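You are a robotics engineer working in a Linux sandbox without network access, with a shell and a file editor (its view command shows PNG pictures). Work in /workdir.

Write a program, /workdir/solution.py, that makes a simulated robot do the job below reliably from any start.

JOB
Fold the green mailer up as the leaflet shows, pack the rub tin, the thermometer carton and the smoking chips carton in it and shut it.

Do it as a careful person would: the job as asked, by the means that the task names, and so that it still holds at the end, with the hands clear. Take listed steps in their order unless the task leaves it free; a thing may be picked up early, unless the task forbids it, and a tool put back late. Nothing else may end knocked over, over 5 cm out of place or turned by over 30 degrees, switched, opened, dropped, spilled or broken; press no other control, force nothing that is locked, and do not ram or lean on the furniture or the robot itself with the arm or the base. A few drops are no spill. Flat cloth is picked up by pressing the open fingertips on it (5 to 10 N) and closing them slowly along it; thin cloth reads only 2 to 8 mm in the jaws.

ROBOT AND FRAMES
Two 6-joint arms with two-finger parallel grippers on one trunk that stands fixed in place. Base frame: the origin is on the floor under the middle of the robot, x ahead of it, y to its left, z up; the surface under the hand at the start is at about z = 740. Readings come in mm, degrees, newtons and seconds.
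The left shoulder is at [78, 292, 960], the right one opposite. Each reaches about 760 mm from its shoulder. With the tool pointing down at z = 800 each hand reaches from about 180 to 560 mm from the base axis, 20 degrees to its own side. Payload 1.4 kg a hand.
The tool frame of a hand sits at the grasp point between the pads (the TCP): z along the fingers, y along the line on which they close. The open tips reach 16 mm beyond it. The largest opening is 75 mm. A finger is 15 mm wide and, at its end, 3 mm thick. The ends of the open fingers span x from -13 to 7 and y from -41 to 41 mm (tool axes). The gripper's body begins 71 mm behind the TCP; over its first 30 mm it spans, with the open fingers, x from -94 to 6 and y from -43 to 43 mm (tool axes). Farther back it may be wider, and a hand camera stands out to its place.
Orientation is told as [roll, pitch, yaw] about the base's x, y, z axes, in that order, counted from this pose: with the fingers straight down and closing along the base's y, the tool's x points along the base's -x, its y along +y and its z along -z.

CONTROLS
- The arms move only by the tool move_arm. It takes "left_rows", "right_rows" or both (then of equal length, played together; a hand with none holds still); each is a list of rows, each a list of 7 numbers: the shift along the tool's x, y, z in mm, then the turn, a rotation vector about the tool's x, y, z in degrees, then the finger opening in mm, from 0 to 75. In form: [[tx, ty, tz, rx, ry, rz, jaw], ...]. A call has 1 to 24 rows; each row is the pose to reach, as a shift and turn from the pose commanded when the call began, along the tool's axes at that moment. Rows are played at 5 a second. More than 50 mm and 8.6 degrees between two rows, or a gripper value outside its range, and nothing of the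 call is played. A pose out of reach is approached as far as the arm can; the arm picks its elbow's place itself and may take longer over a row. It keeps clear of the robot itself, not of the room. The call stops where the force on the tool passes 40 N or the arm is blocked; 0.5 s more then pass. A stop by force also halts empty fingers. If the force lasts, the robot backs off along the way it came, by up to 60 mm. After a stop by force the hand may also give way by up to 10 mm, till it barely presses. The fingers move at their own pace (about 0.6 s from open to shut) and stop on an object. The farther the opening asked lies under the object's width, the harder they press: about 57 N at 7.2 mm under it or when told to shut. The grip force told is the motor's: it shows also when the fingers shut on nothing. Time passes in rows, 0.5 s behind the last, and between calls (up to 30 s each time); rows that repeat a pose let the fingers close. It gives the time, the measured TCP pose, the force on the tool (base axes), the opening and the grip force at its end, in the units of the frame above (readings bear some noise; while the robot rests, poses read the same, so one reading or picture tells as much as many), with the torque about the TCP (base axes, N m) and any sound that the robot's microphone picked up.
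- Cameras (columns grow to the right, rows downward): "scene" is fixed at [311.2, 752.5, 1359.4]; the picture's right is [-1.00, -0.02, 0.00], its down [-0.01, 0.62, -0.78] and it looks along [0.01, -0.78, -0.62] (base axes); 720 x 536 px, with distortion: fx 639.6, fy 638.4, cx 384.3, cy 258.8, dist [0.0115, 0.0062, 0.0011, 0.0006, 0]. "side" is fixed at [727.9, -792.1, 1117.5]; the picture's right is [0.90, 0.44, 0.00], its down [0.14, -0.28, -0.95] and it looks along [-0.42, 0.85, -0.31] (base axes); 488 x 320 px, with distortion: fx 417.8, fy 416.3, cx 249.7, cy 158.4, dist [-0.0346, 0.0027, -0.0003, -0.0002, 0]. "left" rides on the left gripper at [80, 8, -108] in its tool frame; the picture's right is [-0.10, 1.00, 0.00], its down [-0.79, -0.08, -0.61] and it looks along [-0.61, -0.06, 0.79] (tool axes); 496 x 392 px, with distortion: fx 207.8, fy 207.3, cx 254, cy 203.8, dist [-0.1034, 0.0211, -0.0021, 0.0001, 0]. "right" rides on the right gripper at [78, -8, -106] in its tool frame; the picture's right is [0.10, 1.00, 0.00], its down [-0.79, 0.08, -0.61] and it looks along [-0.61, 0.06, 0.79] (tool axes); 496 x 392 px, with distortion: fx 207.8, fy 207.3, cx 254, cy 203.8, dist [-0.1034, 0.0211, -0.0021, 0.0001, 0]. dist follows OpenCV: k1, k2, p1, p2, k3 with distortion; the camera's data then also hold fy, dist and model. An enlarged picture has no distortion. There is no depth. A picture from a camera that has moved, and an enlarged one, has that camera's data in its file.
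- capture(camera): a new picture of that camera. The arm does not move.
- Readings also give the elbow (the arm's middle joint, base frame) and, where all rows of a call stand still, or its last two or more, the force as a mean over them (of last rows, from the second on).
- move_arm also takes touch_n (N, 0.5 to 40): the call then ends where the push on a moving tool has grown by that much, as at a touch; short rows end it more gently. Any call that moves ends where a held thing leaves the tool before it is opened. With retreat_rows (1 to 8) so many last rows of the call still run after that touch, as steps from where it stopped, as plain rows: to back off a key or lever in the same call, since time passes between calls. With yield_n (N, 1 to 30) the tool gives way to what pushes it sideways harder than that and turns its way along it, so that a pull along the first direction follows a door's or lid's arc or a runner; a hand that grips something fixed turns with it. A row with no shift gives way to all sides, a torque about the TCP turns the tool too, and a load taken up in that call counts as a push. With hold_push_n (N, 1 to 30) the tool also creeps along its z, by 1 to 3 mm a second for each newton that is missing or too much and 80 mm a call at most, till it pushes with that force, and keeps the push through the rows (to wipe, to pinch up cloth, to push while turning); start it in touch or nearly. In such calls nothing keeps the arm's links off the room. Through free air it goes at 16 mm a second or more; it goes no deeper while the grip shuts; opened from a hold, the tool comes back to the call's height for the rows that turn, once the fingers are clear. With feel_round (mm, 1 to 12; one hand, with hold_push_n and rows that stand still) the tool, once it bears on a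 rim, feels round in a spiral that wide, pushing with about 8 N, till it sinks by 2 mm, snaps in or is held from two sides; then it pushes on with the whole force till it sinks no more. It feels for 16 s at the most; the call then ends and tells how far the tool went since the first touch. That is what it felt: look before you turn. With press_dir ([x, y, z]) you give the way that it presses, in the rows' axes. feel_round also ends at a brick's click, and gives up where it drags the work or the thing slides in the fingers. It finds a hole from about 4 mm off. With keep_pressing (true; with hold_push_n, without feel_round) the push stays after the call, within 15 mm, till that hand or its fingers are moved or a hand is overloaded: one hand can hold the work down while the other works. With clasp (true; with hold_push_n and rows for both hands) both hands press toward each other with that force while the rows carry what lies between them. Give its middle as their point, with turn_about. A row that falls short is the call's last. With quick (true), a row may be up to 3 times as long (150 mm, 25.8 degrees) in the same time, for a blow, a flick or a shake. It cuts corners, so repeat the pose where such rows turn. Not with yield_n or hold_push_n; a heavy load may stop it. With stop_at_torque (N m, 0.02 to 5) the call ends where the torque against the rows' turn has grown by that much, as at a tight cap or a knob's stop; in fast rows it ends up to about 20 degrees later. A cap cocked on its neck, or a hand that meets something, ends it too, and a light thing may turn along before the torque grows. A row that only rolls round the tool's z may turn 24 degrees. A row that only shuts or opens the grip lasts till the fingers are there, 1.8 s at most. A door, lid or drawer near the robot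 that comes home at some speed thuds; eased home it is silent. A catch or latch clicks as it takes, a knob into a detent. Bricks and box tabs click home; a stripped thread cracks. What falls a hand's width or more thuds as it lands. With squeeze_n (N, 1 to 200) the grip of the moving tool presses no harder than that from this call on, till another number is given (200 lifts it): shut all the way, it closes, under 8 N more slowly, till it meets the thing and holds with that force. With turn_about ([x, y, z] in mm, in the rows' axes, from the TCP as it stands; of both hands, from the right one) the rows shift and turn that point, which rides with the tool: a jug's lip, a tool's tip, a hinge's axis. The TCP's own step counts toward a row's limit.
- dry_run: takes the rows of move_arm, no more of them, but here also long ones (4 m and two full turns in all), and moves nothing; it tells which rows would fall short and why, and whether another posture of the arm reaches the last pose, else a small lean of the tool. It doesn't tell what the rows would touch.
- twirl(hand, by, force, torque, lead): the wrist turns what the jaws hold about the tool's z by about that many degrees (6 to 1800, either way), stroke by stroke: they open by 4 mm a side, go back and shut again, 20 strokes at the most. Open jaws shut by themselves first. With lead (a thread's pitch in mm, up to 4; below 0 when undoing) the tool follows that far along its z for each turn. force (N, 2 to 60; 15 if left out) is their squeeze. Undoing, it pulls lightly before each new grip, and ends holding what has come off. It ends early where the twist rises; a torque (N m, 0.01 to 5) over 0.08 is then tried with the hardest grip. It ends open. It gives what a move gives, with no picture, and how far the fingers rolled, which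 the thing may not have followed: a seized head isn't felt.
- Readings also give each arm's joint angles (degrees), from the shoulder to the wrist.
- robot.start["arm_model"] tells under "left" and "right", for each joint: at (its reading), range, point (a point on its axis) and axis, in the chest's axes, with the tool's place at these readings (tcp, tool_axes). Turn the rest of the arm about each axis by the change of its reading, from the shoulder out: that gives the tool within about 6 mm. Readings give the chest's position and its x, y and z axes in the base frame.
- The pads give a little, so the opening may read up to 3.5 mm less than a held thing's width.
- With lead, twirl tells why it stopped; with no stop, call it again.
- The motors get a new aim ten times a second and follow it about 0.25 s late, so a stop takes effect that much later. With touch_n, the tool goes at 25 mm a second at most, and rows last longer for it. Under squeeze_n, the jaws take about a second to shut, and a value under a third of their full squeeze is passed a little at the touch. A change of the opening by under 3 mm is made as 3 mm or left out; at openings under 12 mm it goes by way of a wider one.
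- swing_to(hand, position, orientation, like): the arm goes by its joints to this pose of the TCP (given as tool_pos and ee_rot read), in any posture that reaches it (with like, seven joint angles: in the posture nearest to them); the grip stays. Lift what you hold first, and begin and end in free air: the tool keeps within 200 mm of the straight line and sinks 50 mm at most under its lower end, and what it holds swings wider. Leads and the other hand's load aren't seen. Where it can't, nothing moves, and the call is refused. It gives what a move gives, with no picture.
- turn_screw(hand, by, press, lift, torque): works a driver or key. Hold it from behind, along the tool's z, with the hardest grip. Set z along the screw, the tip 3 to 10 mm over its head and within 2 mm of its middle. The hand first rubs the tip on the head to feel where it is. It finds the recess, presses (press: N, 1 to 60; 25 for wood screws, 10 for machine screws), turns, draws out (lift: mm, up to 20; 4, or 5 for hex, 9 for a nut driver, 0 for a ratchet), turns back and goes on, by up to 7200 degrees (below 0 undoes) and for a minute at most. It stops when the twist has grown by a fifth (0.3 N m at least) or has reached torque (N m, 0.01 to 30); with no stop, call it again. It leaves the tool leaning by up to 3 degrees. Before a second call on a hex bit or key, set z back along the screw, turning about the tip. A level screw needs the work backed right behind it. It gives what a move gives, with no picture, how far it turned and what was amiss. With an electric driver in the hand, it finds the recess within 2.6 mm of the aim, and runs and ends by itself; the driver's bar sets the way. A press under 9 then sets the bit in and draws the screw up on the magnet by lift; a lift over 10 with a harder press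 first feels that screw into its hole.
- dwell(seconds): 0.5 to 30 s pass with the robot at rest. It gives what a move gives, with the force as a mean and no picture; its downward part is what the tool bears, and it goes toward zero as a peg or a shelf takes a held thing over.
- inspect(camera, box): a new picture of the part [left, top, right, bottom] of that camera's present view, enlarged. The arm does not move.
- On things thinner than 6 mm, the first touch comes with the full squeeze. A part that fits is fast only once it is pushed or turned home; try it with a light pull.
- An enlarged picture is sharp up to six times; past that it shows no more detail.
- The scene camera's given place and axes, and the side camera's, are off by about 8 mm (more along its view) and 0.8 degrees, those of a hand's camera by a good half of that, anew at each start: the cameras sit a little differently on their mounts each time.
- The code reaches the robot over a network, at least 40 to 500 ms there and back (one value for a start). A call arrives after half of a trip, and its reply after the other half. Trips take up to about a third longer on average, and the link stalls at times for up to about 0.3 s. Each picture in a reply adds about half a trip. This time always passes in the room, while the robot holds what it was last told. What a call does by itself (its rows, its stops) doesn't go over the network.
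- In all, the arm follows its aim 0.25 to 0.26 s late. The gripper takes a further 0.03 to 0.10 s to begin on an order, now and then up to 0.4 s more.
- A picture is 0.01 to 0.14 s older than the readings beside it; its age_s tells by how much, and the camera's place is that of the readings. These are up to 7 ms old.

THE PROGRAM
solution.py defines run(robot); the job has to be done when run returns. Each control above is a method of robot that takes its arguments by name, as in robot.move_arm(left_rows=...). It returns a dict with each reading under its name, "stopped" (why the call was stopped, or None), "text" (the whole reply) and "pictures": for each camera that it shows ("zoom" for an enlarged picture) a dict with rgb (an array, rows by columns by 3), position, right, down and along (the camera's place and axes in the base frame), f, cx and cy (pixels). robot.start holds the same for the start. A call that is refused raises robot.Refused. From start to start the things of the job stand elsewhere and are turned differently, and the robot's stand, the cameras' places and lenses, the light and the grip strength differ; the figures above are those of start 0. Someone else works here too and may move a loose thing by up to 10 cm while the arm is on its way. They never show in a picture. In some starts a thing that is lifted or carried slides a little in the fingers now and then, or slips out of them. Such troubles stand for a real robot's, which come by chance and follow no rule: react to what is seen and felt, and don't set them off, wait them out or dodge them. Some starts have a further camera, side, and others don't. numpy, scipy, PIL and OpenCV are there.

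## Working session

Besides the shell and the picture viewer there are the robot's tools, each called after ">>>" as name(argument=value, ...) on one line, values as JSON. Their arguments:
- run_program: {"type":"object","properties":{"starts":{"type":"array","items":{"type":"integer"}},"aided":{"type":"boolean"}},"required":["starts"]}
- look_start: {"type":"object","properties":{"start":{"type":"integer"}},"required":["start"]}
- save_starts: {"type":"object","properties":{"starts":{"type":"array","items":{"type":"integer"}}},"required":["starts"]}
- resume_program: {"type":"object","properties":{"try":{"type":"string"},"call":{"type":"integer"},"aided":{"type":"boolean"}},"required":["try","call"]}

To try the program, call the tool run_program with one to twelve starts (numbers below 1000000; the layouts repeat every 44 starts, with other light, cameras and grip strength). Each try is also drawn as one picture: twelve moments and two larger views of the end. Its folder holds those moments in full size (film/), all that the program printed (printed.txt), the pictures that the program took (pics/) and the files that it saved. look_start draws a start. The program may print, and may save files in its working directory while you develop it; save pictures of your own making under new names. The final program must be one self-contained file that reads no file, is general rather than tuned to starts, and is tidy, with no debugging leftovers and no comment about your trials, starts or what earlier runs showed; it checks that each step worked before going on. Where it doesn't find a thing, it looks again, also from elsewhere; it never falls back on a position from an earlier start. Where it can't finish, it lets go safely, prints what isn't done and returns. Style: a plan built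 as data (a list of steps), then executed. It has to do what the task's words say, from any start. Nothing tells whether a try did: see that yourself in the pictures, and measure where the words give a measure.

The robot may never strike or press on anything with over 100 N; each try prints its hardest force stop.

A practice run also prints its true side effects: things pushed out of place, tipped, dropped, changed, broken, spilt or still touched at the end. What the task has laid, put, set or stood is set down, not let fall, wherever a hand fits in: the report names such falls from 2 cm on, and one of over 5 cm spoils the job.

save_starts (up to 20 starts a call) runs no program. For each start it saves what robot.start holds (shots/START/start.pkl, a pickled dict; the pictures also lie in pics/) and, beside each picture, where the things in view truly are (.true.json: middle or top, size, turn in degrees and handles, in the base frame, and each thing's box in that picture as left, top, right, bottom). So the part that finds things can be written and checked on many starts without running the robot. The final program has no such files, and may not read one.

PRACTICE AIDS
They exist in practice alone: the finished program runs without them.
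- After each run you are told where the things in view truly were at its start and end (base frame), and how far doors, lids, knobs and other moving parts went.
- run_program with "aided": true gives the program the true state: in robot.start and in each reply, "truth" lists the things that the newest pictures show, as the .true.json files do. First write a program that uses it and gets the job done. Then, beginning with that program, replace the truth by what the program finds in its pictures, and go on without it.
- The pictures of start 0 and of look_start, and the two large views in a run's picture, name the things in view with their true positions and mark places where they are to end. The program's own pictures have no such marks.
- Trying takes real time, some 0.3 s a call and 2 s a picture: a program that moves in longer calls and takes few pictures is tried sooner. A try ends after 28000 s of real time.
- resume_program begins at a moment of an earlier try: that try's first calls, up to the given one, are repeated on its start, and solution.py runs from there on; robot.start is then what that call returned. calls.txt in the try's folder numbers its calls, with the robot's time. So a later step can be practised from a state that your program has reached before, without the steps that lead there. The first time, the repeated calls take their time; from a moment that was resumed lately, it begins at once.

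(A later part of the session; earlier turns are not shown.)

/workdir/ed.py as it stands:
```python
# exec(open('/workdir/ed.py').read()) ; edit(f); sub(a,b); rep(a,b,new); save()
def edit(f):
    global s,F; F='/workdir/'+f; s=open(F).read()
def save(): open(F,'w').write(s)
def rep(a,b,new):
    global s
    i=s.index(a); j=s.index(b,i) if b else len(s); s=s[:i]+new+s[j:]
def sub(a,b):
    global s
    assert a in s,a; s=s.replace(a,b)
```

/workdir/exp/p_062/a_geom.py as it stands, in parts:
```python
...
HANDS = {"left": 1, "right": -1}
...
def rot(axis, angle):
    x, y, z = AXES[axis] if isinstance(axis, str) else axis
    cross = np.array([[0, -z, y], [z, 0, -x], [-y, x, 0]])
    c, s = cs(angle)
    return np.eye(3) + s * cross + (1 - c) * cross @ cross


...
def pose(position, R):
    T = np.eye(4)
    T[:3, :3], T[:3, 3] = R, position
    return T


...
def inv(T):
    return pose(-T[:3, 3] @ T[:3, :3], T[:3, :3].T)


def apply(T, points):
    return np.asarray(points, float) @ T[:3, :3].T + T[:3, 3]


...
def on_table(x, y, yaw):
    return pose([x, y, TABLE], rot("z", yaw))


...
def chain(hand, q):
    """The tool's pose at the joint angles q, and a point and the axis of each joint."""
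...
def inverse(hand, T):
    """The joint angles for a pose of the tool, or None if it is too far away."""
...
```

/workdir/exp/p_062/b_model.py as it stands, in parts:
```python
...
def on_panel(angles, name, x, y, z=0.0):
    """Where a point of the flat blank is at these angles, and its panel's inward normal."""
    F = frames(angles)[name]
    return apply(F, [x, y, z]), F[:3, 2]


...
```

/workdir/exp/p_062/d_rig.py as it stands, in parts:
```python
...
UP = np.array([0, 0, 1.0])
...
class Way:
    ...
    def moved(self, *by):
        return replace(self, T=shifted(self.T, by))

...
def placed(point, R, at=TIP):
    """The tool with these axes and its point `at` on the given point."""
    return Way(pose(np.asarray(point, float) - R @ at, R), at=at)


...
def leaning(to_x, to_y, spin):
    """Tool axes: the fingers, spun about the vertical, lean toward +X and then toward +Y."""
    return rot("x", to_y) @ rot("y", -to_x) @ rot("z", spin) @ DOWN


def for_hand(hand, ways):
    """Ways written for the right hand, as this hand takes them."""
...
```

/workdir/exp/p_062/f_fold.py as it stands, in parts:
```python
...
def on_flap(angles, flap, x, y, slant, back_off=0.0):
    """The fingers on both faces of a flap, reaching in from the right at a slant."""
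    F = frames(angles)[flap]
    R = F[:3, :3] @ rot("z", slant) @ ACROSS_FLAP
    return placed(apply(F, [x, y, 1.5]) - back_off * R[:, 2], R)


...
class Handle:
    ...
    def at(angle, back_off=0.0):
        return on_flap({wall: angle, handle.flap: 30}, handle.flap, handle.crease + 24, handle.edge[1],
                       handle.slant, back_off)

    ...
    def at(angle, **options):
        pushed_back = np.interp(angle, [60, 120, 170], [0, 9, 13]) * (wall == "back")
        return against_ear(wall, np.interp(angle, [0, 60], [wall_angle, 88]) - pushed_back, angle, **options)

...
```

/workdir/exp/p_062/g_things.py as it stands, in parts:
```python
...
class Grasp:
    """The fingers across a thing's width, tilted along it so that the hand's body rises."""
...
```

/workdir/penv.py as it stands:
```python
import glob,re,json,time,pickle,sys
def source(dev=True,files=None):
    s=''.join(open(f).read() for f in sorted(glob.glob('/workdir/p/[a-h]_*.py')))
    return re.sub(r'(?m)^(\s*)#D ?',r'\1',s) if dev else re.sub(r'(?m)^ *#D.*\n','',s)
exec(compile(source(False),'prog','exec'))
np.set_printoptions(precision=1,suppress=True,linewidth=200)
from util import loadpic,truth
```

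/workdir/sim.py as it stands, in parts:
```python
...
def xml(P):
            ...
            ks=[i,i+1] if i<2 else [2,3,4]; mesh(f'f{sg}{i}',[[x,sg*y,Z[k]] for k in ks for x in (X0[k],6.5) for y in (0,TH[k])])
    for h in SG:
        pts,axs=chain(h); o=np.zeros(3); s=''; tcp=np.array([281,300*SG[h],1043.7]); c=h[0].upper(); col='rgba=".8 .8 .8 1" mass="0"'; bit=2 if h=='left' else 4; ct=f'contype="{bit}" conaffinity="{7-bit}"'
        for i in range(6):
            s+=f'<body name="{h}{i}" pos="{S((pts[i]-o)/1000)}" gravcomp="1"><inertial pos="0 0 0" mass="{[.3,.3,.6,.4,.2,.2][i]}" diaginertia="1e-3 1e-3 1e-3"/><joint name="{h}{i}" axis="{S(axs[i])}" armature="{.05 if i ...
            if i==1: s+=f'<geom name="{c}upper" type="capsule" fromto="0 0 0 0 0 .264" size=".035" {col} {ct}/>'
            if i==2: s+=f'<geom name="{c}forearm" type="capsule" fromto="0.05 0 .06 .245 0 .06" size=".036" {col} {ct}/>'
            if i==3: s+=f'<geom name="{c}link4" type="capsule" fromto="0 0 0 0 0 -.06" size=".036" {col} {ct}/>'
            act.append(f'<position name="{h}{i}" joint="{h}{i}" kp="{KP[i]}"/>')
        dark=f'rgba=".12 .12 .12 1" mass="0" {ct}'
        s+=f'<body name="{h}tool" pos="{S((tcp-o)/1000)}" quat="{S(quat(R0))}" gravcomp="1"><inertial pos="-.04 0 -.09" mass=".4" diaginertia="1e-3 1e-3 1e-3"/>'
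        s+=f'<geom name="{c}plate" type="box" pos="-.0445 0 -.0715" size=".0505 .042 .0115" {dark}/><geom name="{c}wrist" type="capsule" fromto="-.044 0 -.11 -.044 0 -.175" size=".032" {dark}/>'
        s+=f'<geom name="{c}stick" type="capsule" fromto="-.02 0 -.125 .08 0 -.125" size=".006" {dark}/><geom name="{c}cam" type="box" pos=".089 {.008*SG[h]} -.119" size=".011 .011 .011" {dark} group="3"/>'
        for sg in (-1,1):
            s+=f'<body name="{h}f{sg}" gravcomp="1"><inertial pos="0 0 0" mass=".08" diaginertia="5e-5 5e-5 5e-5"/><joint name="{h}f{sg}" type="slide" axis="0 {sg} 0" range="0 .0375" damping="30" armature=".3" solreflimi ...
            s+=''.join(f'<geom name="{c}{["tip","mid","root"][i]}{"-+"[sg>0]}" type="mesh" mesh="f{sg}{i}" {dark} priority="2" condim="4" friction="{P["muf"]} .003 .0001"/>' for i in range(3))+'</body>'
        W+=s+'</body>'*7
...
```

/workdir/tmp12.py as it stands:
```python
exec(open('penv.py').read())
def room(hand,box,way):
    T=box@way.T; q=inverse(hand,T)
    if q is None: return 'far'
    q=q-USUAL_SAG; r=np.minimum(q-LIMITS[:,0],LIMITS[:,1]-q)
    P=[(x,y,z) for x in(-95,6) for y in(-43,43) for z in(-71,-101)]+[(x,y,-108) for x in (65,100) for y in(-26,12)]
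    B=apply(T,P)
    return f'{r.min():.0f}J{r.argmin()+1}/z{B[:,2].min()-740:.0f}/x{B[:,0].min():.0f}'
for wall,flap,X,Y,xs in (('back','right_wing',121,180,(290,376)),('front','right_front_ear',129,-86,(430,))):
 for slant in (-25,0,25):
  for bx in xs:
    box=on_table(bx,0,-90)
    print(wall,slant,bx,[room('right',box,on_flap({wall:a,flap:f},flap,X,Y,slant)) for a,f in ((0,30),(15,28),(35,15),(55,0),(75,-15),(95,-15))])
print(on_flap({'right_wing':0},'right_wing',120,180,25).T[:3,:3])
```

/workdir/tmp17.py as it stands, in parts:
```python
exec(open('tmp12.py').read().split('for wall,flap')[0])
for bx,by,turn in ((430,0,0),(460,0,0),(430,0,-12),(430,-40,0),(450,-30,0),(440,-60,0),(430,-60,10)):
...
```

```bash
cd /workdir && cat p/c_vision.py
```

```text
# ---------------------------------------------------------------- pictures

def sample(image, pixels):
    return ndimage.map_coordinates(image, [pixels[..., 1], pixels[..., 0]], order=1, mode="nearest")


def told_pose(picture):
    """The camera's pose as the picture's data give it."""
    u, _, vt = np.linalg.svd(np.stack([picture[k] for k in ("right", "down", "along")], 1))
    return pose(picture["position"], u @ vt)


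class View:
    """A picture with the camera's pose T. A fit may move T by slack (mm, degrees about pivot)."""

    def __init__(self, picture, T, slack, pivot, from_hand):
        self.rgb, self.T, self.slack, self.pivot, self.from_hand = picture["rgb"], T, slack, pivot, from_hand
        self.focal = np.array([picture["f"], picture.get("fy", picture["f"])], float)
        self.centre = np.array([picture["cx"], picture["cy"]], float)
        self.distortion = np.array(picture.get("dist", np.zeros(5)), float)
        self.smooth = cv2.GaussianBlur(self.rgb.astype(np.float32), (0, 0), 0.7)
        self.excess = self.smooth @ np.float32([-0.75, 1, -0.25])
        self.green = np.clip((self.excess / (self.smooth.mean(2) + 20) - 0.1) / 0.2, 0, 1)
        self.slope = np.gradient(cv2.GaussianBlur(self.green, (0, 0), 1.2))[::-1]
        light = self.smooth.max(2)
        self.dark = np.float32((light < 0.5 * np.percentile(light, 75)) & (self.green < 0.5))

    def project(self, points, T=None):
        local = apply(inv(self.T if T is None else T), points)
        x, y = (local[..., i] / np.maximum(local[..., 2], 1) for i in (0, 1))
        r2 = np.minimum(x * x + y * y, 4)
        k1, k2, p1, p2, k3 = self.distortion
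        gain = 1 + r2 * (k1 + r2 * (k2 + r2 * k3))
        bent = np.stack([x * gain + 2 * p1 * x * y + p2 * (r2 + 2 * x * x),
                         y * gain + 2 * p2 * x * y + p1 * (r2 + 2 * y * y)], -1)
        return bent * self.focal + self.centre

    def rays(self, pixels):
        """In the camera's frame, with unit depth."""
        bent = (np.reshape(pixels, (-1, 1, 2)) - self.centre) / self.focal
        flat = cv2.undistortPointsIter(bent, np.eye(3), self.distortion, None, None, (3, 30, 1e-9))
        return np.c_[flat[:, 0], np.ones(len(flat))]

    def cast(self, rays, height, T=None):
        """Where rays meet the level plane at this height."""
        T = self.T if T is None else T
        way = rays @ T[:3, :3].T
        return T[:3, 3] + way * ((height - T[2, 3]) / np.minimum(way[:, 2], -1e-3))[:, None]

    def within(self, pixels, border=3):
        return (pixels > border).all(-1) & (pixels < np.array(self.green.shape[::-1]) - 1 - border).all(-1)

    def edge_offset(self, pixels, normals):
        """How far along each normal the green ends, to a fraction of a pixel, and its contrast."""
        profile = sample(self.excess, pixels[:, None] + np.arange(-3, 3.1, 0.5)[:, None] * normals[:, None])
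        inside, outside = profile[:, :2].mean(1), profile[:, -2:].mean(1)
        share = (profile - outside[:, None]) / np.maximum(inside - outside, 1)[:, None]
        return 0.5 * np.clip(share, 0, 1).sum(1) - 3.25, inside - outside

    def nearest_edge(self, pixels, normals, reach):
        """Distance along each normal to the nearest edge of green that runs the same way."""
        steps = np.arange(-reach, reach + 0.1)
        path = pixels[:, None] + steps[:, None] * normals[:, None]
        gx, gy, green = (sample(image, path) for image in (*self.slope, self.green))
        fall = -(gx * normals[:, :1] + gy * normals[:, 1:])
        clear = (fall > np.maximum(0.07, 0.85 * np.hypot(gx, gy))) & self.within(path, 2)
        edge = (green[:, :-1] >= 0.5) & (green[:, 1:] < 0.5) & clear[:, 1:]
        coarse = steps[np.where(edge, np.abs(steps[:-1] + 0.5), 1e3).argmin(1)] + 0.5
        fine, contrast = self.edge_offset(pixels + coarse[:, None] * normals, normals)
        return coarse + fine, edge.any(1) & (contrast > 3)


def carried_by(name):
    return [] if name is None else [name] + carried_by(PANELS[name].parent)


_rims = [along_outline(np.array(panel.outline, float), 3.0) for panel in PANELS.values()]
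RIM_POINTS, RIM_NORMALS = (np.vstack(part) for part in zip(*_rims))
RIM_PANELS = np.concatenate([[name] * len(rim[0]) for name, rim in zip(PANELS, _rims)])
MOVED_BY = {hinge: np.array([hinge in carried_by(name) for name in RIM_PANELS]) for hinge in PANELS}


def meets_card(eye, points, folded):
    """Whether the rays from the eye through the points meet a panel."""
    met = np.zeros(len(points), bool)
    for name, F in folded.items():
        start, way = apply(inv(F), eye), (points - eye) @ F[:3, :3]
        depth = (3.0 * (start[2] > 1.5) - start[2]) / np.where(np.abs(way[:, 2]) < 1e-6, 1e-6, way[:, 2])
        corners = np.array(PANELS[name].outline, float)
        sides = np.roll(corners, -1, 0) - corners
        offset = (start[:2] + way[:, :2] * depth[:, None])[:, None] - corners
        met |= (depth > 0) & (sides[:, 0] * offset[..., 1] - sides[:, 1] * offset[..., 0] >= 0).all(1)
    return met


def silhouette(view, T, folded):
    """The rim points that outline the mailer for a camera at T in the box's frame.

    Gives their numbers, places, pixels, outward normals in the picture and weights.
    """
    F = np.array([folded[name] for name in RIM_PANELS])
    R, eye = F[:, :3, :3], T[:3, 3]
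    above = ((eye - F[:, :3, 3]) * R[:, :, 2]).sum(1) - 1.5
    points = np.einsum("nij,nj->ni", R, np.c_[RIM_POINTS, 3.0 * (above > 0)]) + F[:, :3, 3]
    normals = np.einsum("nij,nj->ni", R[:, :, :2], RIM_NORMALS)
    tangents = np.cross(R[:, :, 2], normals)
    aside = np.cross(tangents, points - eye)
    aside *= (np.sign((aside * normals).sum(1)) / (np.linalg.norm(aside, axis=1) + 1e-9))[:, None]
    local, pixels = apply(inv(T), points), view.project(points, T)
    distance = np.linalg.norm(local, axis=1)
    index = np.flatnonzero((local[:, 2] > np.maximum(15, np.hypot(*local.T[:2]) / 1.7))
                           & view.within(pixels) & (np.abs(above) > 0.1 * distance))
    for beyond in (1.5, 4):
        step = aside[index] * (beyond * distance[index] / view.focal[0])[:, None]
        index = index[~meets_card(eye, points[index] + step, folded)]
    points, pixels = points[index], pixels[index]
    run = view.project(points + tangents[index], T) - pixels
    scale = np.linalg.norm(run, axis=1) + 1e-9
    out = np.c_[run[:, 1], -run[:, 0]] / scale[:, None]
    out *= np.sign((out * (view.project(points + aside[index], T) - pixels)).sum(1))[:, None]
    return index, points, pixels, out, np.clip(scale, 0.2, 1.5)


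@dataclass
class Fit:
    box: np.ndarray
    angles: dict
    camera_moves: list
    matched: int  # rim points that lie on an edge of green
    missed: int  # rim points that do not, though a hand's camera has them in plain view

    @property
    def score(self):
        return self.matched - self.missed

    @property
    def sound(self):
        return self.matched > 80 and self.matched > 1.5 * self.missed


def fit_mailer(views, box, angles, free, slack):
    """Fits the mailer's place, the creases in free (name: spread) and the cameras' small errors."""
    first_camera = 3 + len(free)
    spread = np.r_[slack[0], slack[0], slack[1], list(free.values()),
                   [s for view in views for s in np.repeat(view.slack, 3)]]
    x = np.zeros(len(spread))

    def unpack():
        now = {**angles, **{name: angles.get(name, 0) + x[3 + i] for i, name in enumerate(free)}}
        moves = [twist(move) for move in x[first_camera:].reshape(-1, 6)]
        moves = [shifted(turned(D[:3, :3], view.pivot), D[:3, 3]) for D, view in zip(moves, views)]
        return box @ twist([x[0], x[1], 0, 0, 0, x[2]]), now, moves

    for scale in np.repeat([20, 12, 6, 3, 1.5, 0.8], 3):
        B, now, moves = unpack()
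        folded = frames(now)
        normal, slope, matched, missed = np.diag(spread ** -2.0), -x / spread ** 2, 0, 0
        for i, (view, move) in enumerate(zip(views, moves)):
            T = inv(B) @ move @ view.T
            index, points, pixels, out, weight = silhouette(view, T, folded)
            if len(index) < 5:
                continue
            error, found = view.nearest_edge(pixels, out, int(2.5 * scale + 2))
            matched += (found & (np.abs(error) < 1.3)).sum()
            if view.from_hand:
                hidden = sample(view.dark, pixels - 3 * out) + sample(view.dark, pixels + 3 * out) > 0
                missed += (~hidden & ~(found & (np.abs(error) < 3))).sum()
            gain = np.stack([((view.project(points + 0.1 * e, T) - pixels) * out).sum(1) / 0.1
                             for e in np.eye(3)], 1)
            J = np.zeros((len(index), len(x)))
            J[:, :2], J[:, 2] = gain[:, :2], np.radians(np.cross(points, gain)[:, 2])
            for column, name in enumerate(free, 3):
                panel = PANELS[name]
                F = folded[panel.parent]
                axis = F[:3, :3] @ [panel.outward[1], -panel.outward[0], 0]
                lever = points - apply(F, np.r_[panel.hinge, 1.5])
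                J[:, column] = MOVED_BY[name][index] * np.radians(np.cross(lever, gain) @ axis)
            gain = gain @ B[:3, :3].T
            column = first_camera + 6 * i
            J[:, column:column + 6] = -np.c_[gain, np.radians(np.cross(apply(B, points) - view.pivot, gain))]
            weight = found * weight / (1 + (error / scale) ** 2) ** 2 / max(scale, 1.6) ** 2
            normal += J.T @ (J * weight[:, None])
            slope += J.T @ (weight * error)
        x += np.linalg.solve(normal, slope)
    return Fit(*unpack(), int(matched), int(missed))


def search_mailer(views, box, angles, reach, turn):
    """The place within reach and turn of box at which the mailer best fills the green in the views."""
    folded = frames(angles)
    shifts = np.arange(-reach, reach + 1, 20.0)
    shifts = np.array([(x, y, 0) for x in shifts for y in shifts])
    yaws = np.arange(-turn, turn + 1, 10.0)
    scores = np.zeros((len(yaws), len(shifts)))
    every = slice(None, None, 13)
    flat_inside, flat_outside = (np.c_[RIM_POINTS + d * RIM_NORMALS, np.full(len(RIM_POINTS), 1.5)][every]
                                 for d in (-14, 14))
    F = np.array([folded[name] for name in RIM_PANELS[every]])
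    inside, outside = (np.einsum("nij,nj->ni", F[:, :3, :3], points) + F[:, :3, 3]
                       for points in (flat_inside, flat_outside))
    for view in views:
        bare = outside[~meets_card(apply(inv(box), view.T[:3, 3]), outside, folded)]
        for i, yaw in enumerate(yaws):
            for points, sign in ((inside, 1), (bare, -1)):
                pixels = view.project(apply(box, points @ rot("z", yaw).T) + shifts[:, None])
                scores[i] += sign * (sample(view.green, pixels) * view.within(pixels)).sum(1)
    i, j = np.unravel_index(scores.argmax(), scores.shape)
    return shifted(box @ pose([0, 0, 0], rot("z", yaws[i])), shifts[j])


BLANK_POINTS, BLANK_NORMALS = along_outline(BLANK, 1.0)


def locate_camera(view, T):
    """The camera's pose in the flat blank's frame, from the guess T; None if too little is seen."""
    mask = (view.green > 0.5).astype(np.uint8)
    outlines = [c[:, 0] for c in cv2.findContours(mask, cv2.RETR_EXTERNAL, cv2.CHAIN_APPROX_NONE)[0]
                if cv2.contourArea(c) > 1500]
    if not outlines:
        return None
    pixels = np.vstack(outlines).astype(float)
    pixels = pixels[view.within(pixels)]
    slope = np.gradient(cv2.GaussianBlur(mask.astype(np.float32), (0, 0), 2))[::-1]
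    out = -np.stack([sample(s, pixels) for s in slope], 1)
    out /= np.linalg.norm(out, axis=1, keepdims=True) + 1e-9
    offset, contrast = view.edge_offset(pixels, out)
    light = view.smooth.mean(2)
    keep = (sample(light, pixels + 5 * out) > 0.62 * sample(light, pixels - 4 * out)) & (contrast > 6)
    if keep.sum() < 300:
        return None
    pixels, out = (pixels + offset[:, None] * out)[keep], out[keep]
    rays = [view.rays(p) for p in (pixels, pixels + out, pixels + np.c_[-out[:, 1], out[:, 0]])]
    for scale in np.repeat([40, 20, 8, 3, 1.2, 0.7], 4):
        points, beyond, ahead = (view.cast(r, 3, T)[:, :2] for r in rays)
        normals = (ahead - points)[:, ::-1] * [1, -1]
        normals /= np.linalg.norm(normals, axis=1, keepdims=True) + 1e-9
        grain = ((beyond - points) * normals).sum(1)
        normals, grain = normals * np.sign(grain)[:, None], np.maximum(np.abs(grain), 1e-3)
        nearest = cKDTree(np.c_[BLANK_POINTS, BLANK_NORMALS * scale]).query(np.c_[points, normals * scale])[1]
        target, across = BLANK_POINTS[nearest], BLANK_NORMALS[nearest]
        use = ((np.linalg.norm(points - T[:2, 3], axis=1) < 650) & ((normals * across).sum(1) > 0.6)
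               & (np.linalg.norm(points - target, axis=1) < 3 * scale * np.maximum(grain, 1) + 1))

        def errors(x):
            moved = view.cast(rays[0][use], 3, T @ twist(x))[:, :2]
            return ((moved - target[use]) * across[use]).sum(1) / grain[use]

        error = errors(np.zeros(6))
        J = np.stack([(errors(1e-3 * e) - error) / 1e-3 for e in np.eye(6)], 1)
        weight = 1 / (1 + (error / scale) ** 2)
        damping = np.diag([1, 1, 1, 9, 9, 9]) * 0.02 * scale ** 2
        T = T @ twist(-np.linalg.solve(J.T @ (J * weight[:, None]) + damping, J.T @ (weight * error)))
    return T if (np.abs(error) < 1).sum() > 300 else None


def fingertip_pixels(expected, brightness):
    """The ends of the dark fingers near the expected pixels."""
    tips = []
    for corner in expected.astype(int) - 25:
        window = brightness[corner[1]:corner[1] + 65, corner[0]:corner[0] + 51]
        window = cv2.resize(window, None, fx=4, fy=4, interpolation=cv2.INTER_CUBIC)
        labels = ndimage.label(window < (np.percentile(window[-60:], 10) + np.median(window[:60])) / 2)[0]
        rows, columns = np.nonzero(labels == np.bincount(labels[-1], labels[-1] > 0).argmax())
        tips.append(corner - 0.5 + np.array([columns[rows < rows.min() + 6].mean() + 0.5, rows.min()]) / 4)
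    return np.array(tips)


def blobs_of(view, thing):
    """Outlines of the patches of the thing's colour, for bold and for pale colour."""
    brightness = view.smooth.mean(2)
    grey = (np.ptp(view.smooth, axis=2) < 0.3 * brightness) & (brightness > np.median(brightness))
    cast = np.median(view.smooth[grey], 0) if grey.sum() > 500 else np.ones(3)
    balanced = view.smooth * np.float32(cast.mean() / cast)
    hue, _, value = cv2.split(cv2.cvtColor(balanced, cv2.COLOR_RGB2HSV))
    colour = np.ptp(balanced, axis=2) / (value + 10) * (np.abs(wrapped(hue - thing.hue)) < thing.hue_spread)
    for level in (0.55, 0.38, 0.24, 0.14):
        mask = cv2.morphologyEx((colour > level).astype(np.uint8), cv2.MORPH_CLOSE, np.ones((5, 5)))
        mask = cv2.morphologyEx(mask, cv2.MORPH_OPEN, np.ones((3, 3)))
        for outline in cv2.findContours(mask, cv2.RETR_EXTERNAL, cv2.CHAIN_APPROX_SIMPLE)[0]:
            if cv2.contourArea(outline) > 120:
                yield cv2.convexHull(outline)[:, 0].astype(float), cv2.contourArea(outline)


COMPASS = np.array([cs(a) for a in range(0, 360, 10)]).T


def outline_errors(view, hull, corners):
    """By how many pixels a patch falls short of a body's corners, all the way round."""
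    local = apply(inv(view.T), corners)
    body = local[:, :2] / np.maximum(local[:, 2:], 1)
    return ((body @ COMPASS).max(0) - (view.rays(hull)[:, :2] @ COMPASS).max(0)) * view.focal[0] - 0.5


def find_thing(view, thing, floor=TABLE):
    """The thing lying level at this height: (how far off it may be, its pose), or None."""
    found = []
    length, width, height = thing.size
    for hull, area in blobs_of(view, thing):
        top = view.cast(view.rays(hull), floor + height / 2)
        (x, y), sides, yaw = cv2.minAreaRect(top[:, :2].astype(np.float32))
        if not (0.75 < max(sides) / length < 1.45 and 0.6 < min(sides) / width < 2 and 100 < x < 760
                and abs(y) < 620 and area > 0.6 * cv2.contourArea(hull.astype(np.float32))):
            continue

        def place(p):
            return pose([p[0], p[1], floor], rot("z", p[2]))

        fit = least_squares(lambda p: outline_errors(view, hull, apply(place(p), thing.corners())),
                            [x, y, yaw + 90 * (sides[0] < sides[1])], loss="soft_l1")
        grain = np.linalg.norm(top.mean(0) - view.T[:3, 3]) / view.focal[0]
        misfit = np.sqrt(np.mean(fit.fun ** 2)) * grain
        if misfit < 3 + grain:
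            found.append((misfit + grain, place(fit.x)))
    return min(found, key=lambda f: f[0], default=None)


def leaflet_distance(view, box):
    """The x of the nearest green picture of the leaflet, as if it lay on the table; None if unseen."""
    rows, columns = np.nonzero(cv2.erode((view.green > 0.3).astype(np.uint8), np.ones((3, 3))))
    if not len(rows):
        return None
    points = view.cast(view.rays(np.c_[columns, rows]), TABLE)
    local = apply(inv(box), points)[:, :2]
    distance, nearest = cKDTree(BLANK_POINTS).query(local)
    off_blank = (distance > 30) & (((local - BLANK_POINTS[nearest]) * BLANK_NORMALS[nearest]).sum(1) > 0)
    ahead = points[off_blank & (points[:, 0] > 500) & (points[:, 0] < 1000) & (np.abs(points[:, 1]) < 420), 0]
    return np.sort(ahead)[5] if len(ahead) > 100 else None
```

```bash
cd /workdir && cat > tmp20.py <<'E'
exec(open('tmp12.py').read().split('for wall,flap')[0])
def housing(hand,box,way):
    q=inverse(hand,box@way.T); T,J=chain(hand,q); p,a=J[4]; a=a*HANDS[hand]
    u=np.cross(a,UP); u/=np.linalg.norm(u); v=np.cross(a,u)
    P=np.array([p+a*105+37*(c*u+s*v) for c,s in map(cs,range(0,360,15))]); L=apply(inv(box),P); i=L[:,1].argmax(); return L[i].round().astype(int)
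for hand in ('right',):
  for X,tilt in ((50,30),(20,15),(0,10)):
    for spin in (180,0):
      print(hand,X,tilt,spin,[ (t,room(hand,on_table(430,0,-90+t),for_hand(hand,placed(on_panel({'front':90},'front',X,-98,1.5)[0],leaning(-tilt,0,spin))))) for t in (-45,-38,-20,0,20,38)])
class R: pass
r=R(); r.from_base=lambda w: replace(w,T=inv(r.box)@w.T)
for bx,by in ((430,0),(410,0),(430,30)):
 for t in (0,-30,-38,-45):
  r.box=on_table(bx,by,-90+t)
  for tilt in (10,20,30):
    o=[]
    for lean in (3,7):
      for z in (3,35,80):
        w=Grasp('right',tilt,False).at(r,r.box@pose([0,4,z],rot('x',lean)@rot('z',180))); o.append(f"{housing('right',r.box,w)[1]}|{room('right',r.box,w).split('/')[0]}")
    print(bx,by,t,tilt,*o)
E
python3 tmp20.py
```

```text
right 50 30 180 [(-45, '59J3/z106/x245'), (-38, '58J3/z106/x258'), (-20, '58J3/z106/x302'), (0, '63J5/z106/x336'), (20, '37J6/z106/x345'), (38, '14J6/z106/x362')]
right 50 30 0 [(-45, '-62J6/z76/x228'), (-38, '-52J6/z76/x238'), (-20, '-26J6/z76/x276'), (0, '4J6/z76/x336'), (20, '32J6/z76/x366'), (38, '22J4/z76/x385')]
right 20 15 180 [(-45, '49J4/z131/x280'), (-38, '50J4/z131/x289'), (-20, '50J4/z131/x320'), (0, '47J4/z131/x336'), (20, '41J4/z131/x324'), (38, '26J6/z131/x325')]
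right 20 15 0 [(-45, '-62J6/z107/x262'), (-38, '-53J6/z107/x268'), (-20, '-30J6/z107/x292'), (0, '-4J6/z107/x336'), (20, '21J6/z107/x342'), (38, '32J4/z107/x342')]
right 0 10 180 [(-45, '36J4/z133/x301'), (-38, '37J4/z133/x306'), (-20, '40J4/z133/x329'), (0, '40J4/z133/x336'), (20, '38J4/z133/x314'), (38, '31J6/z133/x307')]
right 0 10 0 [(-45, '-62J6/z117/x282'), (-38, '-54J6/z117/x285'), (-20, '-32J6/z117/x302'), (0, '-8J6/z117/x336'), (20, '17J6/z117/x331'), (38, '35J4/z117/x322')]
430 0 0 10 97|42J4 97|37J4 97|29J4 82|48J4 82|43J4 82|35J4
430 0 0 20 98|54J4 98|49J4 98|40J4 83|60J4 83|55J4 83|47J4
430 0 0 30 99|65J4 99|59J4 99|51J4 84|66J6 84|65J4 84|57J4
430 0 -30 10 64|43J4 64|38J4 64|30J4 48|46J4 48|40J4 48|32J4
430 0 -30 20 64|61J4 64|56J4 64|47J4 48|64J4 48|58J4 48|50J4
430 0 -30 30 64|74J3 64|73J4 64|64J4 49|72J3 49|73J3 49|67J4
430 0 -38 10 51|42J4 51|37J4 51|29J4 35|44J4 35|39J4 35|31J4
430 0 -38 20 52|61J4 52|56J4 52|48J4 35|63J4 35|58J4 35|50J4
430 0 -38 30 52|73J3 52|74J4 52|66J4 36|72J3 36|73J3 36|67J4
430 0 -45 10 40|42J4 40|37J4 40|29J4 24|43J4 24|38J4 24|30J4
430 0 -45 20 40|61J4 40|56J4 40|48J4 24|62J4 24|57J4 24|49J4
430 0 -45 30 40|73J3 40|74J3 40|66J4 24|72J3 24|74J3 24|67J4
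410 0 0 10 96|45J4 96|40J4 96|32J4 81|51J4 81|46J4 81|38J4
410 0 0 20 97|57J4 97|52J4 97|43J4 82|63J4 82|57J4 82|49J4
410 0 0 30 98|66J5 98|63J4 98|54J4 83|67J6 83|67J6 83|60J4
410 0 -30 10 61|46J4 61|41J4 61|33J4 45|48J4 45|43J4 45|35J4
410 0 -30 20 62|64J4 62|58J4 62|50J4 45|66J4 45|61J4 45|52J4
410 0 -30 30 62|69J3 62|70J3 62|66J4 46|67J3 46|69J3 46|69J4
410 0 -38 10 49|46J4 49|41J4 49|32J4 32|47J4 32|42J4 32|34J4
410 0 -38 20 49|64J4 49|59J4 49|50J4 33|66J4 33|60J4 33|52J4
410 0 -38 30 49|68J3 49|70J3 49|68J4 33|67J3 33|69J3 33|69J4
410 0 -45 10 37|45J4 37|40J4 37|32J4 21|46J4 21|41J4 21|33J4
410 0 -45 20 37|64J4 37|58J4 37|50J4 21|64J4 21|59J4 21|51J4
410 0 -45 30 38|68J3 38|70J3 38|68J4 21|68J3 21|69J3 21|68J4
430 30 0 10 95|38J4 95|32J4 95|24J4 80|44J4 80|39J4 80|31J4
430 30 0 20 96|51J4 96|46J4 96|38J4 81|57J4 81|52J4 81|44J4
430 30 0 30 97|63J4 97|58J4 97|50J4 82|69J6 82|64J4 82|56J4
430 30 -30 10 60|38J4 60|33J4 60|24J4 44|41J4 44|35J4 44|27J4
430 30 -30 20 60|58J4 60|52J4 60|44J4 44|60J4 44|55J4 44|47J4
430 30 -30 30 60|71J2 60|71J4 60|62J4 44|72J2 44|73J4 44|65J4
430 30 -38 10 47|37J4 47|32J4 47|24J4 31|39J4 31|34J4 31|25J4
430 30 -38 20 47|58J4 47|53J4 47|45J4 31|59J4 31|54J4 31|46J4
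430 30 -38 30 47|72J2 47|72J4 47|63J4 32|72J2 32|73J4 32|65J4
430 30 -45 10 35|37J4 35|32J4 35|23J4 19|37J4 19|32J4 19|24J4
430 30 -45 20 35|58J4 35|53J4 35|45J4 19|58J4 19|53J4 19|45J4
430 30 -45 30 36|72J2 36|72J4 36|64J4 20|72J2 20|72J4 20|64J4
```

```bash
cd /workdir && python3 - <<'E'
exec(open('ed.py').read())
edit('sim.py')
sub("""            act.append(f'<position name="{h}{i}" joint""","""            if i==3: s+=f'<geom name="{c}housing" type="cylinder" fromto=".04 0 -.074 .105 0 -.074" size=".037" {col} {ct}/>'
            act.append(f'<position name="{h}{i}" joint""")
save()
E
ls loc | head -50; time python3 loc2.py "x=372,y=0,yaw=-90,free=800,items=[(520,-390,10),(380,390,80),(520,380,20)]" 6 17 2>&1 | grep -E "^##|housing|TROUBLE|END|real" | cut -c1-200
```

```text
a.txt
b.txt
box.pkl
ears.pkl
earsl.pkl
earsr.pkl
g.pkl
h.pkl
i.pkl
in.pkl
j.pkl
k.pkl
layouts.pkl
log.txt
low.pkl
m.pkl
n.pkl
o.pkl
rolled.pkl
s10.pkl
s11.pkl
s12.pkl
s13.pkl
s14.pkl
s15.pkl
s16.pkl
s17.pkl
s3.pkl
s4.pkl
s5.pkl
s6.pkl
s7.pkl
s8.pkl
s9.pkl
sider.pkl
t1.pkl
t2.pkl
underr.pkl
w.pkl
w2.pkl
wl.pkl
wr.pkl
## 6 start the back wall t=1 {x=372 yaw=-90}
## 7 slide the blank on t=87 {tilt=0 bw=52 l=-0 lwt=-0 liw=0}
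## 8 stand the back wall up t=87 {}
## 9 bend the lid's wings back t=132 {x=368 bw=84 l=1 rbe=-1 lbe=-1} <Rplate|l:.8 Rroot+|rlw:2>
## 10 slide the blank to the working place t=148 {l=1 rlw=-4 llw=-6}
## 11 start the front wall t=163 {}
## 12 stand the front wall up t=223 {x=439 fw=19 rfe=17}
## 13 fold the right ears in t=280 {x=440 fw=91 rfe=7 lfe=-3}
  ear r 56,55,33 e 3,6,4 F 1,-3,3 w0 {x=434 y=11 fw=89 bw=57 rbe=149} <Lhousing|tf:.2>
## 14 fold the left ears in t=330 {x=437 y=23 rfe=88}
  ear l -79,68,28 e -26,19,-1 F -6,-2,3 w-0 {x=437 y=-29 yaw=-97 bw=60 lfe=-3 lbe=153} <Rhousing|tf:.2>
## 15 roll the right side over t=438 {y=-44 fw=90 lfe=88} <Lhousing|llw:.2>
  nudged r 64,42,199 e 12,38,9 F 1,8,0 w-0 {x=421 y=-1 yaw=-97 tilt=3 bw=91 tf=-8} <Lhousing|tf:8>
  nudged r 66,32,200 e 14,48,15 F 2,9,2 w-0 {x=419 yaw=-99} <Lhousing|tf:10>
  nudged r 68,23,198 e 16,58,22 F 4,10,3 w-0 {x=417 yaw=-102 tf=-5} <Lhousing|tf:11>
  tipped r 266,0,12 e 1,0,0 F 1,0,0 w0 {x=440 y=5 yaw=-90 tilt=8 bw=82 tf=-1 low=7} <Lhousing|tf:9 Rplate|thermometer:.3>
## 16 roll the left side over t=573 {riw=89}
  nudged r 66,43,201 e 14,39,10 F 2,8,1 w-0 {x=422 y=2 yaw=-96 tilt=4 l=11 tf=-4} <Lhousing|tf:6>
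  nudged r 68,34,201 e 16,50,16 F 3,10,2 w-0 {x=418 yaw=-98} <Lhousing|tf:8>
  nudged r 68,25,200 e 16,60,24 F 3,11,3 w-0 {x=414 yaw=-101 tf=-6 rlw=-3} <Lhousing|tf:9>
  TROUBLE the back wall does not stay upright {x=432 y=5 yaw=-90 tilt=0 l=0 tf=1} <Lhousing|tf:7>
real 119 sim 668
real	1m59.823s
user	1m56.995s
sys	0m0.178s
```

```bash
cd /workdir && grep -h -A1 "nudged" runs/06[0-2]_*/log.txt | grep -v "^--" | cut -c1-170 | head -40
```

```text
  nudged r 65,40,197 e 13,37,6 F 2,9,0 w0 {x=421 y=-2 yaw=-93 bw=93 l=3 tf=-3}
  look lrs 814/15 e 3,-4,-2 d 1,0,1 0,1,0 -2,0,0 fw=89 bw=92 l=2 {x=424 y=2 yaw=-89 l=1 tf=-1}
  nudged r 65,40,195 e 13,36,5 F 2,9,1 w0 {x=415 y=-3 yaw=-94 bw=93 l=3 tf=-4}
  look lrs 959/21 e 12,0,0 d 0,0,-1 1,0,2 -1,1,0 fw=92 bw=92 l=2 {x=419 y=-1 yaw=-91 tf=-1}
  nudged r 65,42,195 e 13,38,5 F 2,9,0 w0 {x=421 y=-2 yaw=-94 bw=93 tf=-4 l=3}
  look lrs 732/16 e 8,-1,-1 d 0,0,2 0,0,1 -1,-1,0 fw=88 bw=92 l=3 {y=1 yaw=-90 tf=-1 l=1}
  nudged r 66,39,195 e 14,35,4 F 3,7,0 w0 {x=427 y=-12 yaw=-95 bw=93 tf=-4}
  look lrs 898/18 e 1,7,1 d 1,0,2 0,0,0 -2,0,-1 fw=89 bw=90 l=4 {x=431 y=-9 yaw=-92 tf=-1}
  nudged r 67,42,197 e 15,38,6 F 3,8,0 w0 {x=432 y=-5 yaw=-94 bw=93 l=4 tf=-3}
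  look lrs 680/18 e -2,-1,0 d 0,0,3 0,0,0 -1,1,-2 fw=88 bw=93 l=2 {x=436 y=-2 yaw=-91 l=1 tf=-1}
  nudged r 64,41,196 e 12,37,5 F 2,9,0 w0 {x=427 y=-1 yaw=-93 bw=93 tf=-5}
  look lrs 842/18 e 4,-1,-1 d 0,0,2 0,0,0 -1,0,-1 fw=89 bw=92 l=3 {x=431 y=2 yaw=-90 tf=-1}
  nudged r 64,39,194 e 12,36,3 F 2,7,0 w0 {x=427 y=0 yaw=-92 bw=93 l=3 tf=-4}
  look lrs 1067/15 e -2,-2,-1 d 0,0,0 0,0,1 -1,1,-1 fw=88 bw=91 l=3 {x=430 y=3 yaw=-89 l=1 tf=-1}
  nudged r 66,42,195 e 14,38,4 F 2,8,1 w0 {x=423 y=-5 yaw=-94 bw=93 l=4 tf=-5}
  look lrs 811/13 e 6,2,0 d 0,0,2 0,-1,1 -1,1,-3 fw=89 bw=92 l=2 {y=-2 yaw=-90 l=1 tf=-1}
  nudged r 65,40,198 e 13,37,8 F 2,9,1 w0 {x=425 y=-1 yaw=-94 l=4 bw=93 tf=-3}
  look lrs 846/24 e 4,-3,0 d 0,1,1 0,0,0 0,0,-1 fw=89 bw=91 l=3 {x=427 y=3 yaw=-90 l=1 tf=-1}
  nudged r 65,39,196 e 13,35,6 F 1,9,0 w0 {x=434 y=-3 yaw=-94 bw=93 l=3 tf=-4}
  look lrs 1067/17 e -6,3,0 d -1,0,0 1,-1,2 0,1,-2 fw=89 bw=92 l=1 {x=439 y=0 yaw=-90 tf=-1}
  nudged r 66,39,196 e 14,35,5 F 2,8,1 w0 {x=435 y=-4 yaw=-95 bw=93 l=3 tf=-6}
  look lrs 1050/16 e -8,1,0 d 1,0,2 0,0,0 -1,0,-3 fw=89 bw=90 l=5 {x=439 y=0 yaw=-91 bw=91 tf=-2}
```

```bash
cd /workdir && cat > tmp21.py <<'E'
exec(open('tmp12.py').read().split('for wall,flap')[0])
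for bx in (430,445):
  box=on_table(bx,0,-90)
  for slant in (0,8,16,24,40):
    print(bx,slant,[room('left',box,for_hand('left',on_flap({'back':86,'lid':l,'tuck':f},'tuck',48,262.2,slant).moved(b,0,0))).split('/')[0] for f,l,b in ((0,2,55),(0,2,0),(40,-2,0),(82,-2,0),(90,-2,0),(96,-2,0),(104,-2,0),(55,0,55))])
E
python3 tmp21.py; grep -h -A14 "^## 2[14] " runs/062_start{26,20,2,10}/log.txt | grep -E "bent l.*tf|^## 2[124]|push|wedge|turn|look ls" | cut -c1-150
```

```text
430 0 ['-0J5', '7J5', '8J5', '9J5', '7J4', '5J4', '3J4', '0J5']
430 8 ['6J5', '11J5', '15J5', '14J4', '7J4', '1J4', '-5J4', '9J5']
430 16 ['14J5', '17J5', '24J5', '15J4', '5J4', '-3J4', '-11J4', '19J5']
430 24 ['23J5', '25J5', '34J5', '16J4', '3J4', '-6J4', '-16J4', '29J5']
430 40 ['20J4', '27J4', '51J6', '18J4', '2J4', '-9J4', '-22J4', '38J3']
445 0 ['-0J5', '7J5', '8J5', '9J5', '9J5', '8J4', '6J4', '0J5']
445 8 ['6J5', '10J5', '15J5', '17J4', '9J4', '4J4', '-3J4', '9J5']
445 16 ['14J5', '17J5', '24J5', '17J4', '7J4', '0J4', '-8J4', '19J5']
445 24 ['23J5', '25J5', '33J5', '18J4', '6J4', '-3J4', '-13J4', '29J5']
445 40 ['16J4', '23J4', '51J6', '20J4', '4J4', '-6J4', '-19J4', '41J6']
## 21 bend the lid's flap t=1044.3 {}
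  bent l -49,29,183 e -1,1,2 F 0,1,0 w2 {yaw=-90 tilt=5 bw=89 l=2 tf=79 smo=446,-8,771,-90,5 rub=458,-15,786,90,5}
## 22 start the lid's wings t=1066.4 {}
## 24 shut the lid t=1127.1 {}
  push r 1,-7,158 e 1,-4,2 F 2,-3,5 w60 {bw=91 l=16 tf=97}
  wedge 16 r 1,32,149 e 1,-12,-7 F 1,-3,3 w40 {tf=115}
  look lss 1140/6 e -6,1,2 d 1,0,-1 0,-1,-2 -2,0,0 l=22!17 tf=112 {}
  turn 33 r 1,3,131 e 1,-10,-14 F -1,1,4 w40 {l=41}
  turn 55 r 2,-22,103 e 2,-11,-20 F 0,0,4 w40 {l=70 tf=105}
  look lss 1058/12 e -5,-1,0 d 1,1,1 -1,-1,2 -1,0,0 l=71 tf=112!105 {}
## 21 bend the lid's flap t=1054.1 {}
  bent l -50,29,180 e -2,1,-2 F 0,1,0 w2 {yaw=-89 tilt=4 l=3 tf=78 smo=440,3,770,-88,4 rub=452,-5,786,92,4}
## 22 start the lid's wings t=1076.5 {}
## 24 shut the lid t=1137.4 {}
  push r 3,-11,163 e 3,-9,8 F 4,-6,6 w60 {l=22}
  wedge 18 r 4,23,141 e 4,-21,-12 F -1,-1,3 w40 {x=460 y=8 l=46 smo=461,4,767,-88,0 rub=472,-3,783,92,0}
  look lss 687/140 e 2,-4,-1 d 0,0,0 -3,0,0 -2,0,-1 l=26!46 tf=111!67 {tf=67}
  turn 33 r 7,-4,115 e 7,-19,-29 F -2,2,1 w40 {x=479 y=5 yaw=-86 l=69 tf=60 smo=480,2,767,-85,0 rub=491,-5,783,94,0}
  turn 55 r 8,-20,100 e 8,-12,-24 F 0,0,4 w40 {l=81}
  look lss 850/83 e 3,-4,-1 d 0,0,1 -2,-1,1 -1,0,0 l=84 tf=111!58 {}
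## 21 bend the lid's flap t=1144.2 {}
  bent l -49,28,182 e -1,0,1 F 0,-1,0 w2 {y=-9 tilt=5 l=2 tf=80 smo=422,-10,772,90,5 rub=430,-16,787,-89,5}
## 22 start the lid's wings t=1167.2 {}
## 24 shut the lid t=1231.5 {}
  push r 1,-4,159 e 1,-2,4 F 2,-4,4 w60 {l=14 tf=102}
  wedge 22 r 1,30,146 e 1,-15,-3 F 3,-6,5 w43 {l=19 tf=115 smo=425,-15,767,91,0 rub=432,-20,783,-88,0}
  look lss 714/5 e 6,2,0 d 1,0,1 -2,2,-1 -2,-1,-1 l=24!19 tf=113 {}
  turn 33 r 0,11,128 e 0,-7,-12 F -1,1,3 w40 {x=434 l=46 smo=434,-14,767,91,0 rub=440,-19,783,-88,0}
  turn 55 r 2,-12,106 e 2,-7,-15 F -1,2,3 w40 {x=431 y=-16 l=67 tf=111 smo=431,-17,767,92,0 rub=438,-22,783,-87,0}
  look lss 666/9 e 5,1,-1 d 0,0,1 1,1,-1 -3,-1,0 l=71!67 tf=113 {}
## 21 bend the lid's flap t=1031.7 {}
  bent l -50,28,184 e -2,0,2 F 0,1,0 w2 {tilt=4 bw=89 l=2 tf=78 smo=424,-6,770,92,4 rub=428,-15,786,93,4}
## 22 start the lid's wings t=1055.3 {}
## 24 shut the lid t=1122.4 {}
  push r 3,-5,157 e 3,-2,3 F 2,-4,5 w60 {bw=91 l=17 tf=98}
  wedge 16 r 3,30,146 e 3,-14,-8 F 2,-4,3 w42 {tf=115}
  look lss 975/4 e -2,-3,0 d 1,0,-1 -2,0,-1 -1,1,-2 l=25!18 tf=111!115 {}
  turn 33 r 2,5,130 e 2,-12,-16 F -1,2,3 w40 {l=42}
  turn 55 r 2,-15,109 e 2,-7,-17 F -1,0,4 w40 {l=64 tf=112}
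  look lss 817/14 e -1,-3,0 d 0,0,0 -1,0,0 0,0,0 l=69!64 tf=111 {}
```

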